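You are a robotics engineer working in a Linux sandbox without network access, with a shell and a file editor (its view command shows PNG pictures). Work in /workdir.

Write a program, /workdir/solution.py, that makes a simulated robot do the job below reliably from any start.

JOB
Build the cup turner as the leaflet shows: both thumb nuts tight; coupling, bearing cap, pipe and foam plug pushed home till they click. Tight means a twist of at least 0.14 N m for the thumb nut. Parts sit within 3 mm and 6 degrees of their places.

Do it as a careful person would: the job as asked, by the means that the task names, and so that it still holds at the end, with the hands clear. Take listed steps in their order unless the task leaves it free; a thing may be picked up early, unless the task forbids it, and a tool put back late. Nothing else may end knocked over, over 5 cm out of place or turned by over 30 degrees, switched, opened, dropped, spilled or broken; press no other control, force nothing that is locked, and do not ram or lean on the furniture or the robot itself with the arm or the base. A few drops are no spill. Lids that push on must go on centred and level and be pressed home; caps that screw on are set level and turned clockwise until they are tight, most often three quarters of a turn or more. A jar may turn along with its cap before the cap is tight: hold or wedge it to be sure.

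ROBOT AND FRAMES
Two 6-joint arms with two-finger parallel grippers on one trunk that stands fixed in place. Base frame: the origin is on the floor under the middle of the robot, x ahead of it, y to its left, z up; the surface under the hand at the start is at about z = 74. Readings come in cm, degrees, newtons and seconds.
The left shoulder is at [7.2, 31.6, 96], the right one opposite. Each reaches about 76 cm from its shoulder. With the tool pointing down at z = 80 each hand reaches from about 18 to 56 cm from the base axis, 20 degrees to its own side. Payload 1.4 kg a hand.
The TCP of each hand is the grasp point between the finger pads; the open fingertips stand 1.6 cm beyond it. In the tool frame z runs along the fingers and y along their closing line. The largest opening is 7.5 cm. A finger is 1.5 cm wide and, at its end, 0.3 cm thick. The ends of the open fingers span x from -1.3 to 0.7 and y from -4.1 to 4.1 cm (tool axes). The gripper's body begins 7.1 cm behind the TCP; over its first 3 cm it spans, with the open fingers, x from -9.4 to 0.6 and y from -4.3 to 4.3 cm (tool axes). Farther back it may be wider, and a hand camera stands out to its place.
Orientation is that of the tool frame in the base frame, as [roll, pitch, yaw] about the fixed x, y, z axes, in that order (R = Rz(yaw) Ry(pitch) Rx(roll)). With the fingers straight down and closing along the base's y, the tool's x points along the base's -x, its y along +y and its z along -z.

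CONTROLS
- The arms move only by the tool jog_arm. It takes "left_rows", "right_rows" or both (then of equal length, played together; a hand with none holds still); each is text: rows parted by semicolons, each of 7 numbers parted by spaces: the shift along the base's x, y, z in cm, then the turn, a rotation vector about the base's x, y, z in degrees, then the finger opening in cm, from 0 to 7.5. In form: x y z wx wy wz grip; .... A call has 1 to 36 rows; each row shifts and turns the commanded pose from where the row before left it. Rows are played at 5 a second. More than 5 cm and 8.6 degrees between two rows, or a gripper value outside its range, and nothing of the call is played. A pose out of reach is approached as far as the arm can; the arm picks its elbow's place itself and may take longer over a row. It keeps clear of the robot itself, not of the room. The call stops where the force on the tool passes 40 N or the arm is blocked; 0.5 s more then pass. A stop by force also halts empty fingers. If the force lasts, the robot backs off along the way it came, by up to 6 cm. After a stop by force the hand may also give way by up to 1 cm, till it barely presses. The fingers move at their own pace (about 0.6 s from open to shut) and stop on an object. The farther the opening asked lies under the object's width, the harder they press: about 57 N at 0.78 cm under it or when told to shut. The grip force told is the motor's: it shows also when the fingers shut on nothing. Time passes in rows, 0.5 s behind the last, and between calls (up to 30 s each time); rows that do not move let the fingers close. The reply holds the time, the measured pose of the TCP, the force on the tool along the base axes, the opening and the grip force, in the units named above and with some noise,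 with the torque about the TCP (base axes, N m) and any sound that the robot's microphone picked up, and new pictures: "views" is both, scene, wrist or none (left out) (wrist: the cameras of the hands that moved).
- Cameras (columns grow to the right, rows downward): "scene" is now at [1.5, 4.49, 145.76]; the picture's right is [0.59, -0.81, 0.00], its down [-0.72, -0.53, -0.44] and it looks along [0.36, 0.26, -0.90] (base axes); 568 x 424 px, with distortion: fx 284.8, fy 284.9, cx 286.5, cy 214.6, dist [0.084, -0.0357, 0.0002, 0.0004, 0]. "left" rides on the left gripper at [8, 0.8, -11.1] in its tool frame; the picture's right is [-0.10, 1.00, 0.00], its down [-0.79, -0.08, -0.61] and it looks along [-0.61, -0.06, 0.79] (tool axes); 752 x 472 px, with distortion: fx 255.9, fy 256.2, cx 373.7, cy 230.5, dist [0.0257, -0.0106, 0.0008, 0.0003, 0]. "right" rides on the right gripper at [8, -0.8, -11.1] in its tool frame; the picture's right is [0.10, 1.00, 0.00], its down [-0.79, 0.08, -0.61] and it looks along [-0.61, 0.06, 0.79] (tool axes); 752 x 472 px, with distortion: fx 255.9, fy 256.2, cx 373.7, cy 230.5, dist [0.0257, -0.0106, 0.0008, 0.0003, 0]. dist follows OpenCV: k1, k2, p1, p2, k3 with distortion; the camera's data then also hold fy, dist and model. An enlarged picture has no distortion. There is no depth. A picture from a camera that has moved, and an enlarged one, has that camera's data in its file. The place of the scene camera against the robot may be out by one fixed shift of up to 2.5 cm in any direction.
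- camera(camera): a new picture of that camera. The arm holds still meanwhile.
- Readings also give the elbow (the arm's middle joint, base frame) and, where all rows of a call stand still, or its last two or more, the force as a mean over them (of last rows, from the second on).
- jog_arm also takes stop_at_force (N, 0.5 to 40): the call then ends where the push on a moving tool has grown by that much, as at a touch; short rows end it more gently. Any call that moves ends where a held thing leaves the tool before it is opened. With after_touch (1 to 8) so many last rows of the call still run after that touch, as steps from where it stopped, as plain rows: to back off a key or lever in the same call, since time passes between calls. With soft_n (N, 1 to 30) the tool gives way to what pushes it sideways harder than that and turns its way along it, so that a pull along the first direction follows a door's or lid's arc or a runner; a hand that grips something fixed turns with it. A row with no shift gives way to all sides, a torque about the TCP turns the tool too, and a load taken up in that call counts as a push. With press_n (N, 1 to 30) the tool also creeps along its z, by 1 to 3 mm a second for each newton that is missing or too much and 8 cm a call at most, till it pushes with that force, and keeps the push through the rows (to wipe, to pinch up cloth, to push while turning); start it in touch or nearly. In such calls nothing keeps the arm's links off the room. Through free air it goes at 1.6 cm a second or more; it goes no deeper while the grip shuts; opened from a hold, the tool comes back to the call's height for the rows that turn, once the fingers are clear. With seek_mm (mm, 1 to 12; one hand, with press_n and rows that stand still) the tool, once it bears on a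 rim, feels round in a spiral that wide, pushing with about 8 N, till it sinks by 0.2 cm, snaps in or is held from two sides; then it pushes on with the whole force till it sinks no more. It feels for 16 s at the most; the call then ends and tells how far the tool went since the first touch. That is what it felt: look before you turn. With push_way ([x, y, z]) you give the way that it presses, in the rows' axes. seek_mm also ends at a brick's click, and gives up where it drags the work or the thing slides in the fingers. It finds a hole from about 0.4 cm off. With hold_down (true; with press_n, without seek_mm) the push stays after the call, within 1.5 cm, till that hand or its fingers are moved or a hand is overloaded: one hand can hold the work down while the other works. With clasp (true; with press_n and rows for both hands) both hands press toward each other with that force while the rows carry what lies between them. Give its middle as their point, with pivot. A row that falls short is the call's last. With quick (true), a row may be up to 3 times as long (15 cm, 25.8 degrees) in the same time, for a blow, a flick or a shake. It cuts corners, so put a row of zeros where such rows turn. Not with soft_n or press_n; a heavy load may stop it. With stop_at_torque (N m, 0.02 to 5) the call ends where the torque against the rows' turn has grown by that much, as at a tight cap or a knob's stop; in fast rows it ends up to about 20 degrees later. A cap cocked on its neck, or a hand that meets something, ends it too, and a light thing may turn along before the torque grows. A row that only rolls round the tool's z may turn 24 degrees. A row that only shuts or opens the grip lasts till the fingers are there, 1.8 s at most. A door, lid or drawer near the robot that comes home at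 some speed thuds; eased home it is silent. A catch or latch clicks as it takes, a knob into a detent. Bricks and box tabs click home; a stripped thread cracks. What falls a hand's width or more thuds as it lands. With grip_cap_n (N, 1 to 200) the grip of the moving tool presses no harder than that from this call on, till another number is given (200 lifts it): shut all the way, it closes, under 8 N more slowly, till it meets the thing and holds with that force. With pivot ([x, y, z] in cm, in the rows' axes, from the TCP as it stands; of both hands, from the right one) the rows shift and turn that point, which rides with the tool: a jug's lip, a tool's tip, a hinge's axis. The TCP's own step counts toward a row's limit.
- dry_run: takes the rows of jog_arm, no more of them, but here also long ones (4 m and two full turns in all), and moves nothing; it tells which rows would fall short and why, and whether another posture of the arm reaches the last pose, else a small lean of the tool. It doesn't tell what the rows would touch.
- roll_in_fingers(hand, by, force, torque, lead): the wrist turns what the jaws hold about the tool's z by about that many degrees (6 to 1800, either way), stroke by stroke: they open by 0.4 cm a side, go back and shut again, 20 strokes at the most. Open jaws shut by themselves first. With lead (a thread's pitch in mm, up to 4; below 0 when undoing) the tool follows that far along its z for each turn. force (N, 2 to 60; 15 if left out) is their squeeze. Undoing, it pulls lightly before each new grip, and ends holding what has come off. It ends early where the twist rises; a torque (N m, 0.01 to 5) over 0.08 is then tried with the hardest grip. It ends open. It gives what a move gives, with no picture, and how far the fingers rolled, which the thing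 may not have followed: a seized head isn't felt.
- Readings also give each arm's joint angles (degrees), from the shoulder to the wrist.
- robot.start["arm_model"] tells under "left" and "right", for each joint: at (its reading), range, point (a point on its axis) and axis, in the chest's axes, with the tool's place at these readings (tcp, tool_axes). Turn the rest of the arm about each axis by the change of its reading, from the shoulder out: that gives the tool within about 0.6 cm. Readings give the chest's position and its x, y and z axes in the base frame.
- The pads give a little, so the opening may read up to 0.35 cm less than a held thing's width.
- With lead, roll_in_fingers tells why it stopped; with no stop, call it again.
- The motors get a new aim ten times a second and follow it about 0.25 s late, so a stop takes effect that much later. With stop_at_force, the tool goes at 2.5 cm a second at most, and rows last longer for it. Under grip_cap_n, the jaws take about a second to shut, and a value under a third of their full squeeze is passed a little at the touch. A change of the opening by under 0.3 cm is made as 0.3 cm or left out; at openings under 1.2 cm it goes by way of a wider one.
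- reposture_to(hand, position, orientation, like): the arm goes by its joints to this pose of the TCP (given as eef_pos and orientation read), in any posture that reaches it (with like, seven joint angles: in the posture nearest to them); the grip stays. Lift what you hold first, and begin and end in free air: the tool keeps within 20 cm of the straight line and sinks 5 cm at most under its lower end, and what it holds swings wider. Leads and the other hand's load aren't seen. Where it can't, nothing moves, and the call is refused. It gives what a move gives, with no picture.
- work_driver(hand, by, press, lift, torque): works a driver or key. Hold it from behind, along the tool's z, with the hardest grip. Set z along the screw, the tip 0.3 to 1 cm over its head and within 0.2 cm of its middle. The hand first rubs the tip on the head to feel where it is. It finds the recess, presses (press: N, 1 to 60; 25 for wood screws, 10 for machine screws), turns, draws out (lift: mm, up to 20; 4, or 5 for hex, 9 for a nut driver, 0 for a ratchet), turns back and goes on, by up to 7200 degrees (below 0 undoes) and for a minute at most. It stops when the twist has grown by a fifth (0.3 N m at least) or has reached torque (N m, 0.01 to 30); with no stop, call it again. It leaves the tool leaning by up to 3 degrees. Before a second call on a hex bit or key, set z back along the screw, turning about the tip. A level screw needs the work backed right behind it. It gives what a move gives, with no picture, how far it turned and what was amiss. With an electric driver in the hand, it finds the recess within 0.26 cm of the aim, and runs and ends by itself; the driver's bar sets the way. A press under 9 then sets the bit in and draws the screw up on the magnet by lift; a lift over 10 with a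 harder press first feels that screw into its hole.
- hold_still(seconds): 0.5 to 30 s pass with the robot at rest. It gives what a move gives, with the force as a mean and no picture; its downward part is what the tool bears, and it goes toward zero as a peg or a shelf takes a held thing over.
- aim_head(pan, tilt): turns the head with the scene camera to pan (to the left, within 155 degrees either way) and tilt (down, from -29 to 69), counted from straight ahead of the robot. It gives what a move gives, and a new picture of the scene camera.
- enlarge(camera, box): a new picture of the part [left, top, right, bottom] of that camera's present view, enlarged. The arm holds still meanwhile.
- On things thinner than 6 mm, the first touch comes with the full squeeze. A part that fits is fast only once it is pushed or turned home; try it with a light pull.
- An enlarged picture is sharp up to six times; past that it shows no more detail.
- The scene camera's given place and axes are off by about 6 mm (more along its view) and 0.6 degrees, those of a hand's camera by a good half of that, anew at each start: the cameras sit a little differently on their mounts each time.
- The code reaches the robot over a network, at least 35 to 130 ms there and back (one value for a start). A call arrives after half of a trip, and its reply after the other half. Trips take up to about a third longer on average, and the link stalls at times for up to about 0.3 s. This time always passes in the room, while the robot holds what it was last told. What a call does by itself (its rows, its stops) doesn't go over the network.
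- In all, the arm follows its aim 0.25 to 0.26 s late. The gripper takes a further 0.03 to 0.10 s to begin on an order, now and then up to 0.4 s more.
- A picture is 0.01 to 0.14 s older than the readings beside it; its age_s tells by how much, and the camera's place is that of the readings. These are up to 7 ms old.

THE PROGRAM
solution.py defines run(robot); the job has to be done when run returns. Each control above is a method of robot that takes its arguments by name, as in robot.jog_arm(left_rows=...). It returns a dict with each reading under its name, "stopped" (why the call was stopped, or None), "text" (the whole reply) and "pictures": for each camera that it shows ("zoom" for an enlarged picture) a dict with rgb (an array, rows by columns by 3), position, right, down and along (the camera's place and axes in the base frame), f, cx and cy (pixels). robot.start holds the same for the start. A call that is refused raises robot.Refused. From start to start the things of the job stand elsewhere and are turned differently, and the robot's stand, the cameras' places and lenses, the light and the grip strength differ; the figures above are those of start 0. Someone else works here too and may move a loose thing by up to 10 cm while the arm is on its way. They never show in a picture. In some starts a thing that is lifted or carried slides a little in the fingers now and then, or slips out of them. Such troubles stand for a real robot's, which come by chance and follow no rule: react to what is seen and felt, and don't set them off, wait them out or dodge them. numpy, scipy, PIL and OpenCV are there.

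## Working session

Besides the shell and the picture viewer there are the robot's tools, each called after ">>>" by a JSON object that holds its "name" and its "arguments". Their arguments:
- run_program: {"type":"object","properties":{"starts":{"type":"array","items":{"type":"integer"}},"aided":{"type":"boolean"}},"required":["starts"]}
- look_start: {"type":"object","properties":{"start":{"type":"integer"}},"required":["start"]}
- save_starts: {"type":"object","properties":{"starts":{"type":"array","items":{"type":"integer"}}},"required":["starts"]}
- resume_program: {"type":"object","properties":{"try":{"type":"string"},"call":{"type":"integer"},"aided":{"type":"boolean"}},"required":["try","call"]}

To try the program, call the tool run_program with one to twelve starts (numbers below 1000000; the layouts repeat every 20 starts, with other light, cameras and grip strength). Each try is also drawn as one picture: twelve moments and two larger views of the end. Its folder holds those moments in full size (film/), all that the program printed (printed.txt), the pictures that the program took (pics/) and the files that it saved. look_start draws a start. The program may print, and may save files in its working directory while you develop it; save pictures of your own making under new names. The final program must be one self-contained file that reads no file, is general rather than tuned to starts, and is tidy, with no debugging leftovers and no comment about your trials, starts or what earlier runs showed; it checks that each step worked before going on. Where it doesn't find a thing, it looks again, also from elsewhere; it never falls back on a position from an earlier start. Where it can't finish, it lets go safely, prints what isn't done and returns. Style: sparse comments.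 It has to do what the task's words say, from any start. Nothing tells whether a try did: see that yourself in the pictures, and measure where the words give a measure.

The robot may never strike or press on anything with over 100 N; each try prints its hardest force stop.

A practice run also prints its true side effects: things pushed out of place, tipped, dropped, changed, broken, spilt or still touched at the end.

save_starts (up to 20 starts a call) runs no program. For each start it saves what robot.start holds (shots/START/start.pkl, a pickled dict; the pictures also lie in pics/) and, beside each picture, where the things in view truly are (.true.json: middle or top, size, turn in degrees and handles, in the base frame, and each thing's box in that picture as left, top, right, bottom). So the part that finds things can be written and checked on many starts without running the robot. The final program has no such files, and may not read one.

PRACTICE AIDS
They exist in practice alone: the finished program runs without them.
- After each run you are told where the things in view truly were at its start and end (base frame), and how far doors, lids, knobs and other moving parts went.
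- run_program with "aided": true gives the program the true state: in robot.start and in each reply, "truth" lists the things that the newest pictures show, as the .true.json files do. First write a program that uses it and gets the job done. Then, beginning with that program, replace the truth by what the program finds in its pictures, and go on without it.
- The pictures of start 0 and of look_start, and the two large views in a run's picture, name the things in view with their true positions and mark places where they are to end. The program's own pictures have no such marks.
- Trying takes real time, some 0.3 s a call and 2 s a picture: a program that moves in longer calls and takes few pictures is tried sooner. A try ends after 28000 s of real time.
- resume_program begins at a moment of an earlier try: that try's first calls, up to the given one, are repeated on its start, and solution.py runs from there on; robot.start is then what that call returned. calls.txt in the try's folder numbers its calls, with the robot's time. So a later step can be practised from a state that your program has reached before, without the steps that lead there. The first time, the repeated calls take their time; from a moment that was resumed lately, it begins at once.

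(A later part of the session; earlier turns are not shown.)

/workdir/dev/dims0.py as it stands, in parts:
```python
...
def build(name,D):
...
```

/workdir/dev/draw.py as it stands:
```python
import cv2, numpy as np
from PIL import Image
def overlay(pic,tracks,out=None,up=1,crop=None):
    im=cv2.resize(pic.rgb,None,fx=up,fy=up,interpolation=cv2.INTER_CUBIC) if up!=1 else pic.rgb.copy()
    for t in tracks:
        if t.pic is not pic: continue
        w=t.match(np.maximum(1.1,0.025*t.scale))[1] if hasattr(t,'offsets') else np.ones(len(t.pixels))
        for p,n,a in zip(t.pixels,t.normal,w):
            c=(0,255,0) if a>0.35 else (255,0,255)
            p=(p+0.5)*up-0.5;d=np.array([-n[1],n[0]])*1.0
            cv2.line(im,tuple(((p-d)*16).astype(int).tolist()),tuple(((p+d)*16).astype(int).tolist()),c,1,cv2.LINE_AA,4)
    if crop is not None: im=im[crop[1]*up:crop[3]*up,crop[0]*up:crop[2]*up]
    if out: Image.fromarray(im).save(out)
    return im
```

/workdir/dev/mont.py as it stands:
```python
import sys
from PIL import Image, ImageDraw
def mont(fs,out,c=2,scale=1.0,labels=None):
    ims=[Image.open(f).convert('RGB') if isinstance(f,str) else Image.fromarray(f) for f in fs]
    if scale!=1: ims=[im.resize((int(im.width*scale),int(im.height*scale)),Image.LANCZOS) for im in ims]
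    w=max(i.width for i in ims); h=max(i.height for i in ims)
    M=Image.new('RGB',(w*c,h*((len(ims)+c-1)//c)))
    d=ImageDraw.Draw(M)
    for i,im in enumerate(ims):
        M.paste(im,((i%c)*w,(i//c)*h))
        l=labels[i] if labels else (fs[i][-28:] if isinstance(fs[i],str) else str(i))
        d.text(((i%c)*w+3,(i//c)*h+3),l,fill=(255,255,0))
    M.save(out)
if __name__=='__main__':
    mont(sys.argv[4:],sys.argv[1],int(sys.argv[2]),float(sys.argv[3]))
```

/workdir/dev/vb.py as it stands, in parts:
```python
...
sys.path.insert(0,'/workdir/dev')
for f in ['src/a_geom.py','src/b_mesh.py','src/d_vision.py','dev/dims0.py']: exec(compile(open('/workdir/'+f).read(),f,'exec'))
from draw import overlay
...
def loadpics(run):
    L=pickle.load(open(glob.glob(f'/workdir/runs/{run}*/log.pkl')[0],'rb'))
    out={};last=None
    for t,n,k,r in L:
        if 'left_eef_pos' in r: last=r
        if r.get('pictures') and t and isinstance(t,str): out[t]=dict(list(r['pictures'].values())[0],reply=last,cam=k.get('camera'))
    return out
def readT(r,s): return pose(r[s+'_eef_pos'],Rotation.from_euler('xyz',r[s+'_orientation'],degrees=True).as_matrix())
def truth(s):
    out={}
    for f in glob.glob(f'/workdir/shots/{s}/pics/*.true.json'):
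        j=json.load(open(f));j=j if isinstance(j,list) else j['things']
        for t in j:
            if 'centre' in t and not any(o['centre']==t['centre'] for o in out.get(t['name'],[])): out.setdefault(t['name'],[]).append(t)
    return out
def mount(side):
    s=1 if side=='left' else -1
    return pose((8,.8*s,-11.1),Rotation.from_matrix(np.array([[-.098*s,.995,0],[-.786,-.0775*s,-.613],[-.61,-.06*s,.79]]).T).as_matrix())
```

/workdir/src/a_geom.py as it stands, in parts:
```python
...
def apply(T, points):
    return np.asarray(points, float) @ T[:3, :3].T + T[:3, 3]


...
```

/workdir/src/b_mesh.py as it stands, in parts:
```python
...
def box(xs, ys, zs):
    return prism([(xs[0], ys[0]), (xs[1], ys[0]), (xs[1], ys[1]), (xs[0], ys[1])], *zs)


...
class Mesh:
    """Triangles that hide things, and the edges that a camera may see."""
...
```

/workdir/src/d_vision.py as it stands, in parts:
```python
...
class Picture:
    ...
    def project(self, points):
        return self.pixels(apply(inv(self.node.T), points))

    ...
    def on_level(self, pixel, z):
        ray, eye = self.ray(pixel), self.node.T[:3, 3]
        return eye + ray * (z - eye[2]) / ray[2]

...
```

View /tmp/m5.png

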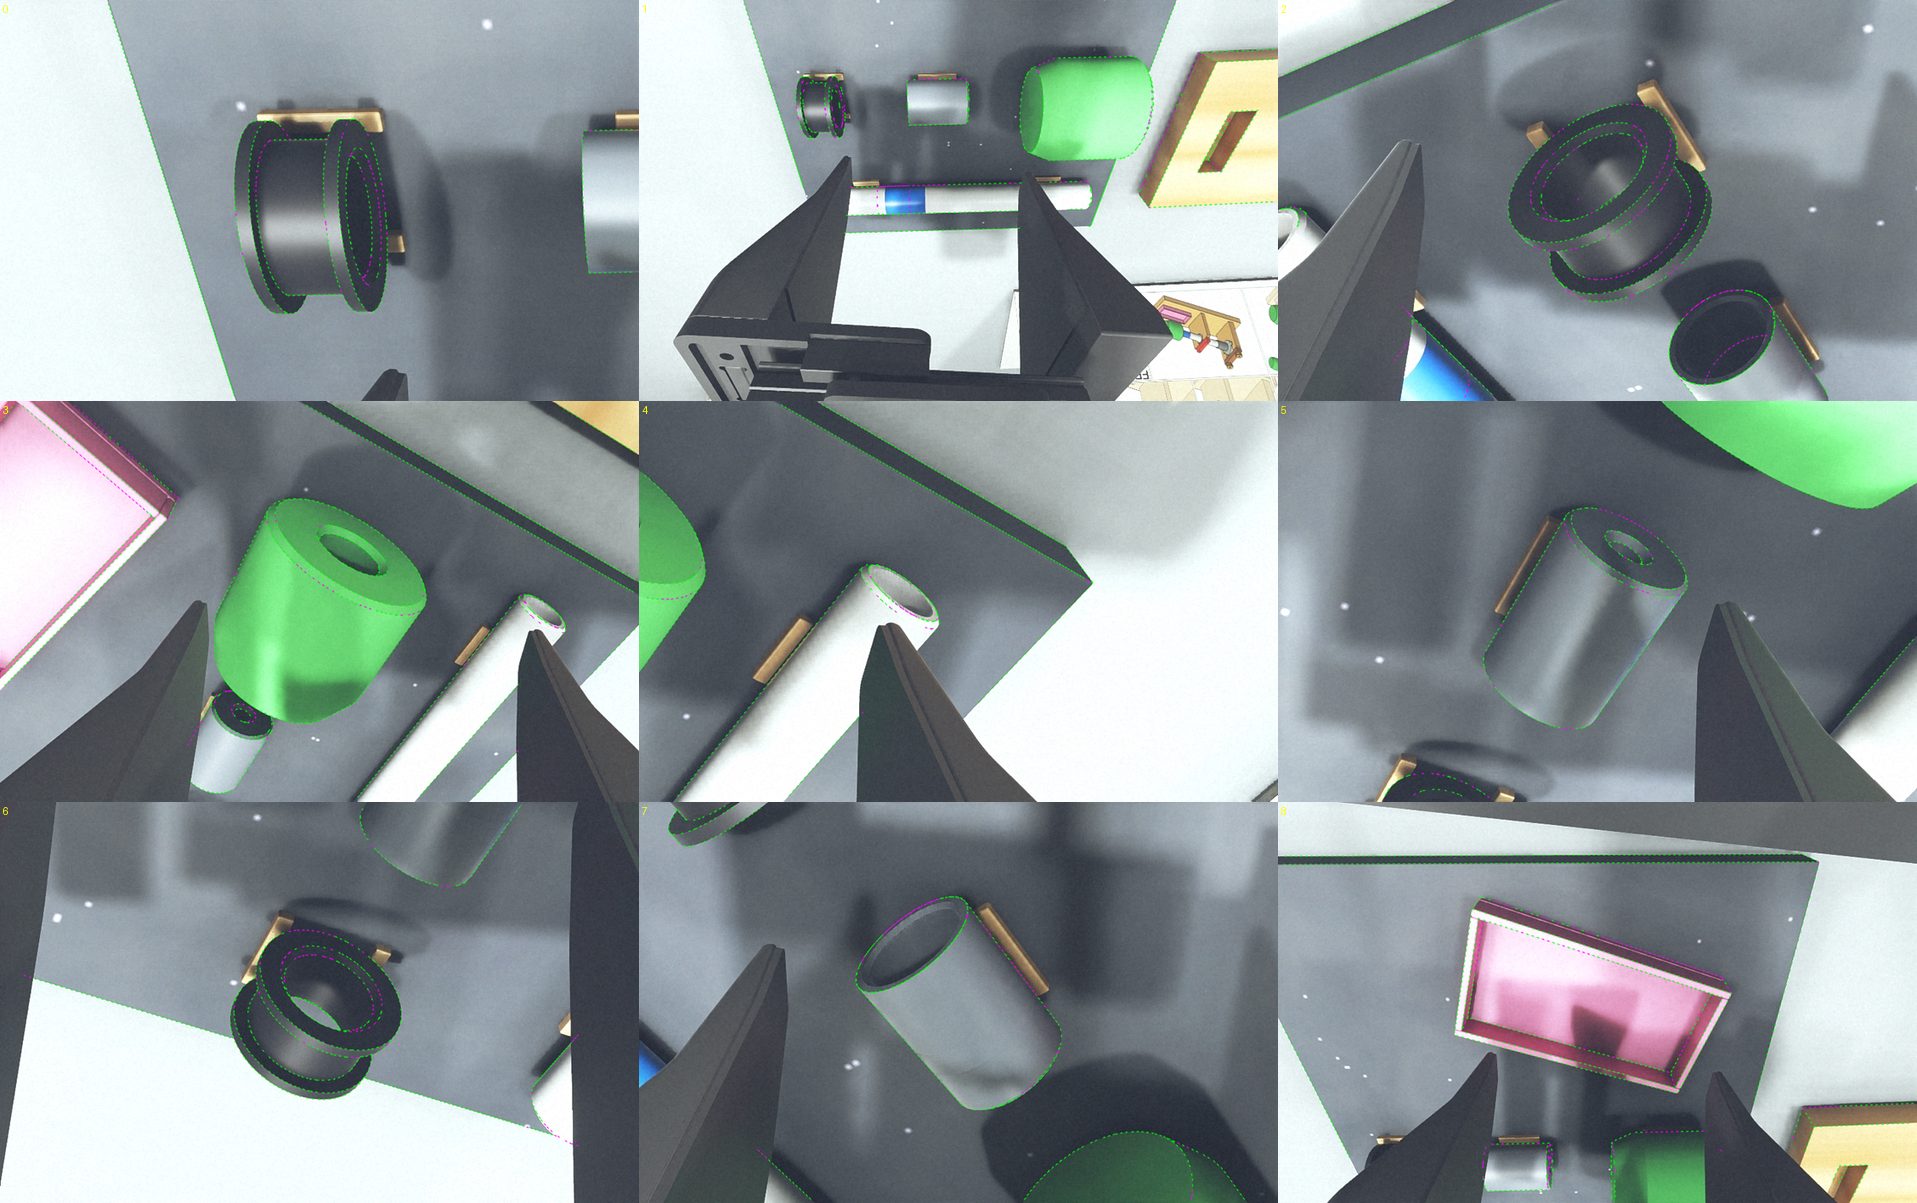

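```bash
cd /workdir && cat > /tmp/c1.py <<'E'
exec(open('/workdir/dev/vb.py').read())
for s in range(20):
    d=pickle.load(open(f'/workdir/shots/{s}/start.pkl','rb'));t=truth(s)
    b=t['turner base'][0]
    print(s,d['chest position'],d['left_eef_pos'],d['right_eef_pos'],d['head pan, tilt'],'base',b['centre'],b['yaw'],[(k,v[0]['centre'],v[0].get('size'),v[0].get('yaw'),v[0].get('tilt')) for k,v in t.items() if 'leaf' in k or 'sheet' in k or 'card' in k])
names=set()
for s in range(20): names|=set(truth(s))
print(names)
print(d['pictures']['scene'].keys())
E
python /tmp/c1.py; grep -a -i "leaflet\|jar" -r runs/00*/printed.txt | head -5; ls runs/007_start9/film; cat runs/007_start9/calls.txt | head -8 | cut -c1-200
```

```text
0 [-0.0, -0.0, 95.99] [23.14, 61.01, 96.54] [27.1, -2.98, 99.45] [36.3, 63.8] base [32.5, 30.0, 75.0] -90.0 []
1 [-0.03, -0.0, 96.0] [30.3, 38.4, 96.19] [30.35, -25.06, 99.85] [18.3, 65.5] base [35.1, 9.2, 75.0] 97.0 []
2 [0.0, 0.01, 96.0] [29.3, 41.17, 96.01] [33.11, -21.53, 96.29] [17.2, 60.2] base [50.9, 10.7, 75.0] -85.0 []
3 [0.01, -0.0, 96.0] [27.15, 44.56, 96.11] [35.25, -17.65, 96.45] [30.0, 65.1] base [26.4, 19.2, 75.0] -88.0 []
4 [-0.01, -0.02, 96.01] [22.33, 50.53, 98.85] [27.17, -4.3, 98.74] [35.6, 63.8] base [33.9, 25.3, 75.0] -173.0 []
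5 [-0.01, 0.01, 96.03] [25.51, 47.34, 98.18] [31.12, -12.31, 96.4] [24.2, 65.3] base [32.5, 20.0, 75.0] -90.0 []
6 [0.01, -0.01, 96.0] [23.77, 48.86, 96.21] [31.95, -10.29, 96.43] [25.2, 59.7] base [35.9, 25.1, 75.0] -96.0 []
7 [0.01, 0.0, 95.99] [26.04, 46.35, 96.24] [29.75, -15.07, 99.32] [26.6, 63.3] base [34.7, 21.7, 75.0] 125.0 []
8 [0.01, -0.0, 96.01] [27.97, 43.55, 96.11] [33.95, -20.12, 96.41] [18.1, 62.4] base [36.4, 18.2, 75.0] -172.0 []
9 [-0.01, 0.0, 96.0] [24.07, 48.79, 102.29] [30.58, -12.11, 100.26] [30.0, 62.0] base [39.4, 25.4, 75.0] -79.0 []
10 [0.01, 0.0, 96.01] [29.13, 41.49, 95.99] [33.77, -20.48, 96.44] [7.2, 52.9] base [45.0, 11.2, 75.0] 113.0 []
11 [-0.0, -0.0, 95.99] [29.2, 41.05, 95.91] [31.55, -23.56, 96.34] [16.8, 65.3] base [29.3, 9.8, 75.0] -11.0 []
12 [0.02, 0.01, 95.99] [26.17, 45.85, 96.0] [29.95, -14.78, 99.19] [23.0, 63.4] base [39.3, 20.3, 75.0] -86.0 []
13 [-0.0, 0.01, 96.01] [26.16, 46.2, 96.27] [31.0, -12.4, 96.46] [24.8, 58.8] base [46.4, 19.3, 75.0] -63.0 []
14 [0.01, -0.0, 95.99] [22.05, 50.66, 96.31] [32.24, -9.06, 96.51] [21.5, 62.4] base [36.7, 29.5, 75.0] 96.0 []
15 [-0.01, 0.0, 96.0] [26.82, 45.16, 98.61] [30.58, -13.08, 96.42] [17.8, 60.4] base [41.5, 16.9, 75.0] 13.0 []
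16 [0.01, 0.01, 95.99] [29.74, 40.99, 96.02] [32.14, -22.98, 96.29] [17.3, 61.3] base [41.1, 10.3, 75.0] -93.0 []
17 [0.0, 0.0, 96.01] [21.31, 51.29, 99.76] [27.33, -2.7, 96.4] [27.8, 62.3] base [32.9, 29.3, 75.0] 88.0 []
18 [-0.02, 0.01, 96.0] [24.04, 48.83, 98.74] [31.52, -10.93, 98.66] [32.1, 62.5] base [38.7, 23.3, 75.0] -95.0 []
19 [-0.0, -0.0, 96.01] [23.65, 49.09, 96.27] [26.95, -5.22, 96.39] [22.6, 62.4] base [35.5, 24.2, 75.0] 158.0 []
{'motor parts board', 'purple t-shirt', 'banded pipe', 'thumb nut', 'geared motor', 'bearing bush', 'shaft coupling', 'pipe upright', 'turner base', 'motor upright', 'clamp bar', 'bearing cap', 'drip tray', 'green foam plug', 'pipe parts board'}
dict_keys(['position', 'right', 'down', 'along', 'f', 'cx', 'cy', 'fy', 'dist', 'model', 'age_s', 'rgb'])
00_0s.png
01_9s.png
02_9s.png
03_16s.png
04_22s.png
05_28s.png
06_28s.png
07_34s.png
08_39s.png
09_45s.png
10_45s.png
11_50s.png
1 1.8 s jog_arm
2 2.0 s camera
3 4.3 s jog_arm
4 4.4 s camera
5 4.8 s enlarge
6 8.6 s jog_arm
7 8.7 s camera
8 9.2 s enlarge
```

```bash
cd /workdir && cat > /tmp/c2.py <<'E'
exec(open('/workdir/dev/vb.py').read())
P=loadpics('007_start9')
outs=[]
for t in('s0','s1','s2','s3'):
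    d=P[t];p=Picture(d);H=readT(d['reply'],'left');im=p.rgb.copy()
    im=(255*(im/255.)**.6).astype(np.uint8)
    def wire(T,xs,ys,zs,c):
        m=Mesh(box(xs,ys,zs))
        for a,b in zip(p.project(apply(T,m.p)),p.project(apply(T,m.q))): cv2.line(im,tuple(a.astype(int).tolist()),tuple(b.astype(int).tolist()),c,1)
    wire(H,(-9.4,.7),(-4.6,4.6),(-9,-6.3),(255,0,0));wire(H,(-7.4,-1.4),(-3,3),(-20,-9),(0,255,0));wire(H@mount('left'),(-2.3,2.3),(-2.3,2.3),(-2.6,0),(0,200,255))
    outs.append(im)
outs+=[(255*(P[t]['rgb']/255.)**.6).astype(np.uint8) for t in('r0','r3')]
mont(outs,'/tmp/m6.png',2)
E
python /tmp/c2.py
```

```text
(no output)
```

View /tmp/m6.png

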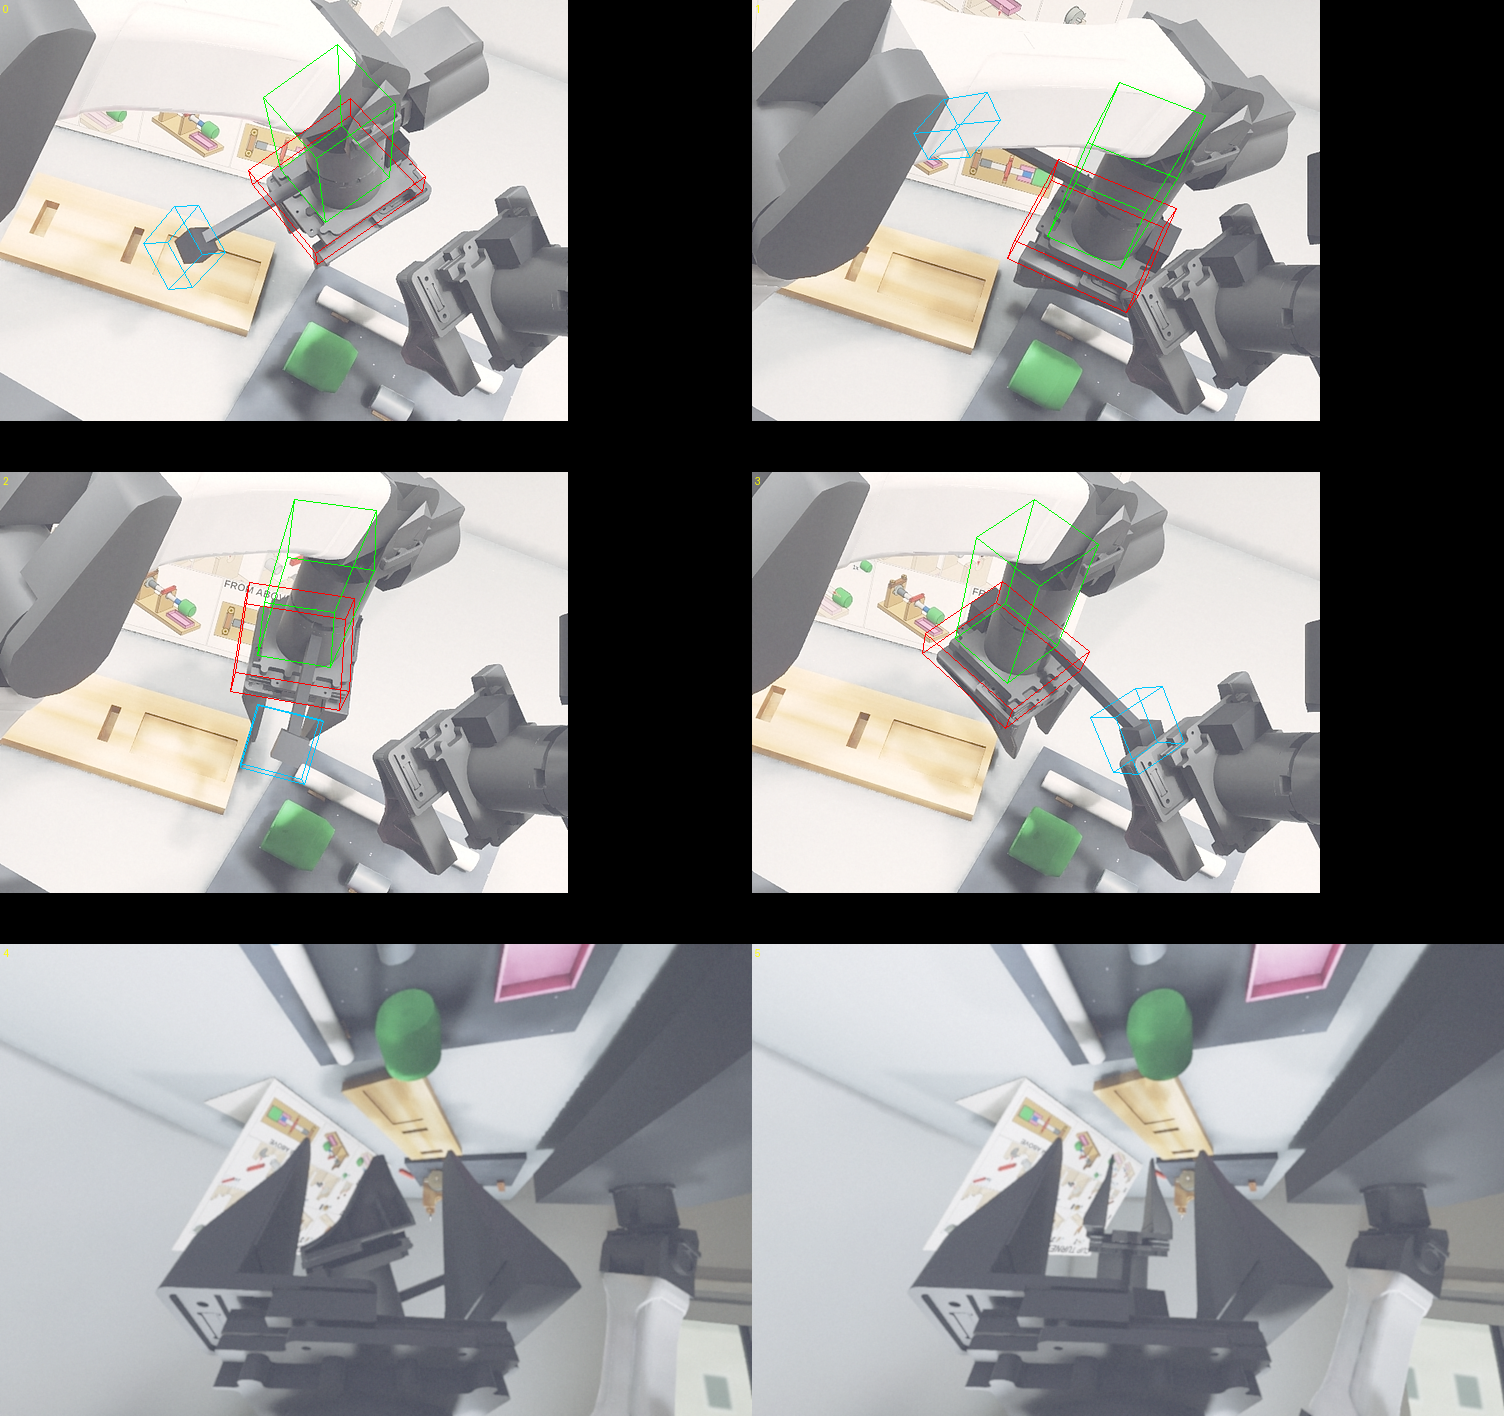

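```bash
cd /workdir && cp src/d_vision.py dev/old_vision.py && cp src/a_geom.py dev/old_geom.py && cp src/b_mesh.py dev/old_mesh.py && sed -i "s#'src/a_geom.py','src/b_mesh.py','src/d_vision.py'#'dev/old_geom.py','dev/old_mesh.py','dev/old_vision.py'#" dev/vb.py && rm src/d_vision.py
cat > /tmp/c3.py <<'E'
exec(open('/workdir/dev/vb.py').read())
d=pickle.load(open('/workdir/shots/0/start.pkl','rb'));p=Picture(d['pictures']['scene'])
for px in[(120,160),(200,213),(340,318),(420,385)]: print(px,p.on_level(np.array(px,float),89),p.on_level(np.array(px,float),74))
for px in[(300,10),(459,71),(405,187),(268,122)]: print(px,[p.on_level(np.array(px,float),z) for z in(74,100.5)])
for px in[(150,75),(250,20),(100,105)]: print('wall',p.on_level(np.array(px,float),74))
E
python /tmp/c3.py
```

```text
(120, 160) [12.14 61.44 89.  ] [14.95 76.49 74.  ]
(200, 213) [12.97 36.5  89.  ] [16.   44.96 74.  ]
(340, 318) [12.59  0.16 89.  ] [15.52 -0.98 74.  ]
(420, 385) [ 11.64 -15.8   89.  ] [ 14.32 -21.17  74.  ]
(300, 10) [array([109.08,  76.41,  74.  ]), array([ 69.36,  49.85, 100.5 ])]
(459, 71) [array([112.06,   9.43,  74.  ]), array([ 71.23,   7.6 , 100.5 ])]
(405, 187) [array([57.47,  2.76, 74.  ]), array([ 36.8,   3.4, 100.5])]
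(268, 122) [array([53.76, 50.29, 74.  ]), array([ 34.46,  33.38, 100.5 ])]
wall [45.72 97.06 74.  ]
wall [91.73 88.87 74.  ]
wall [25.89 99.09 74.  ]
```

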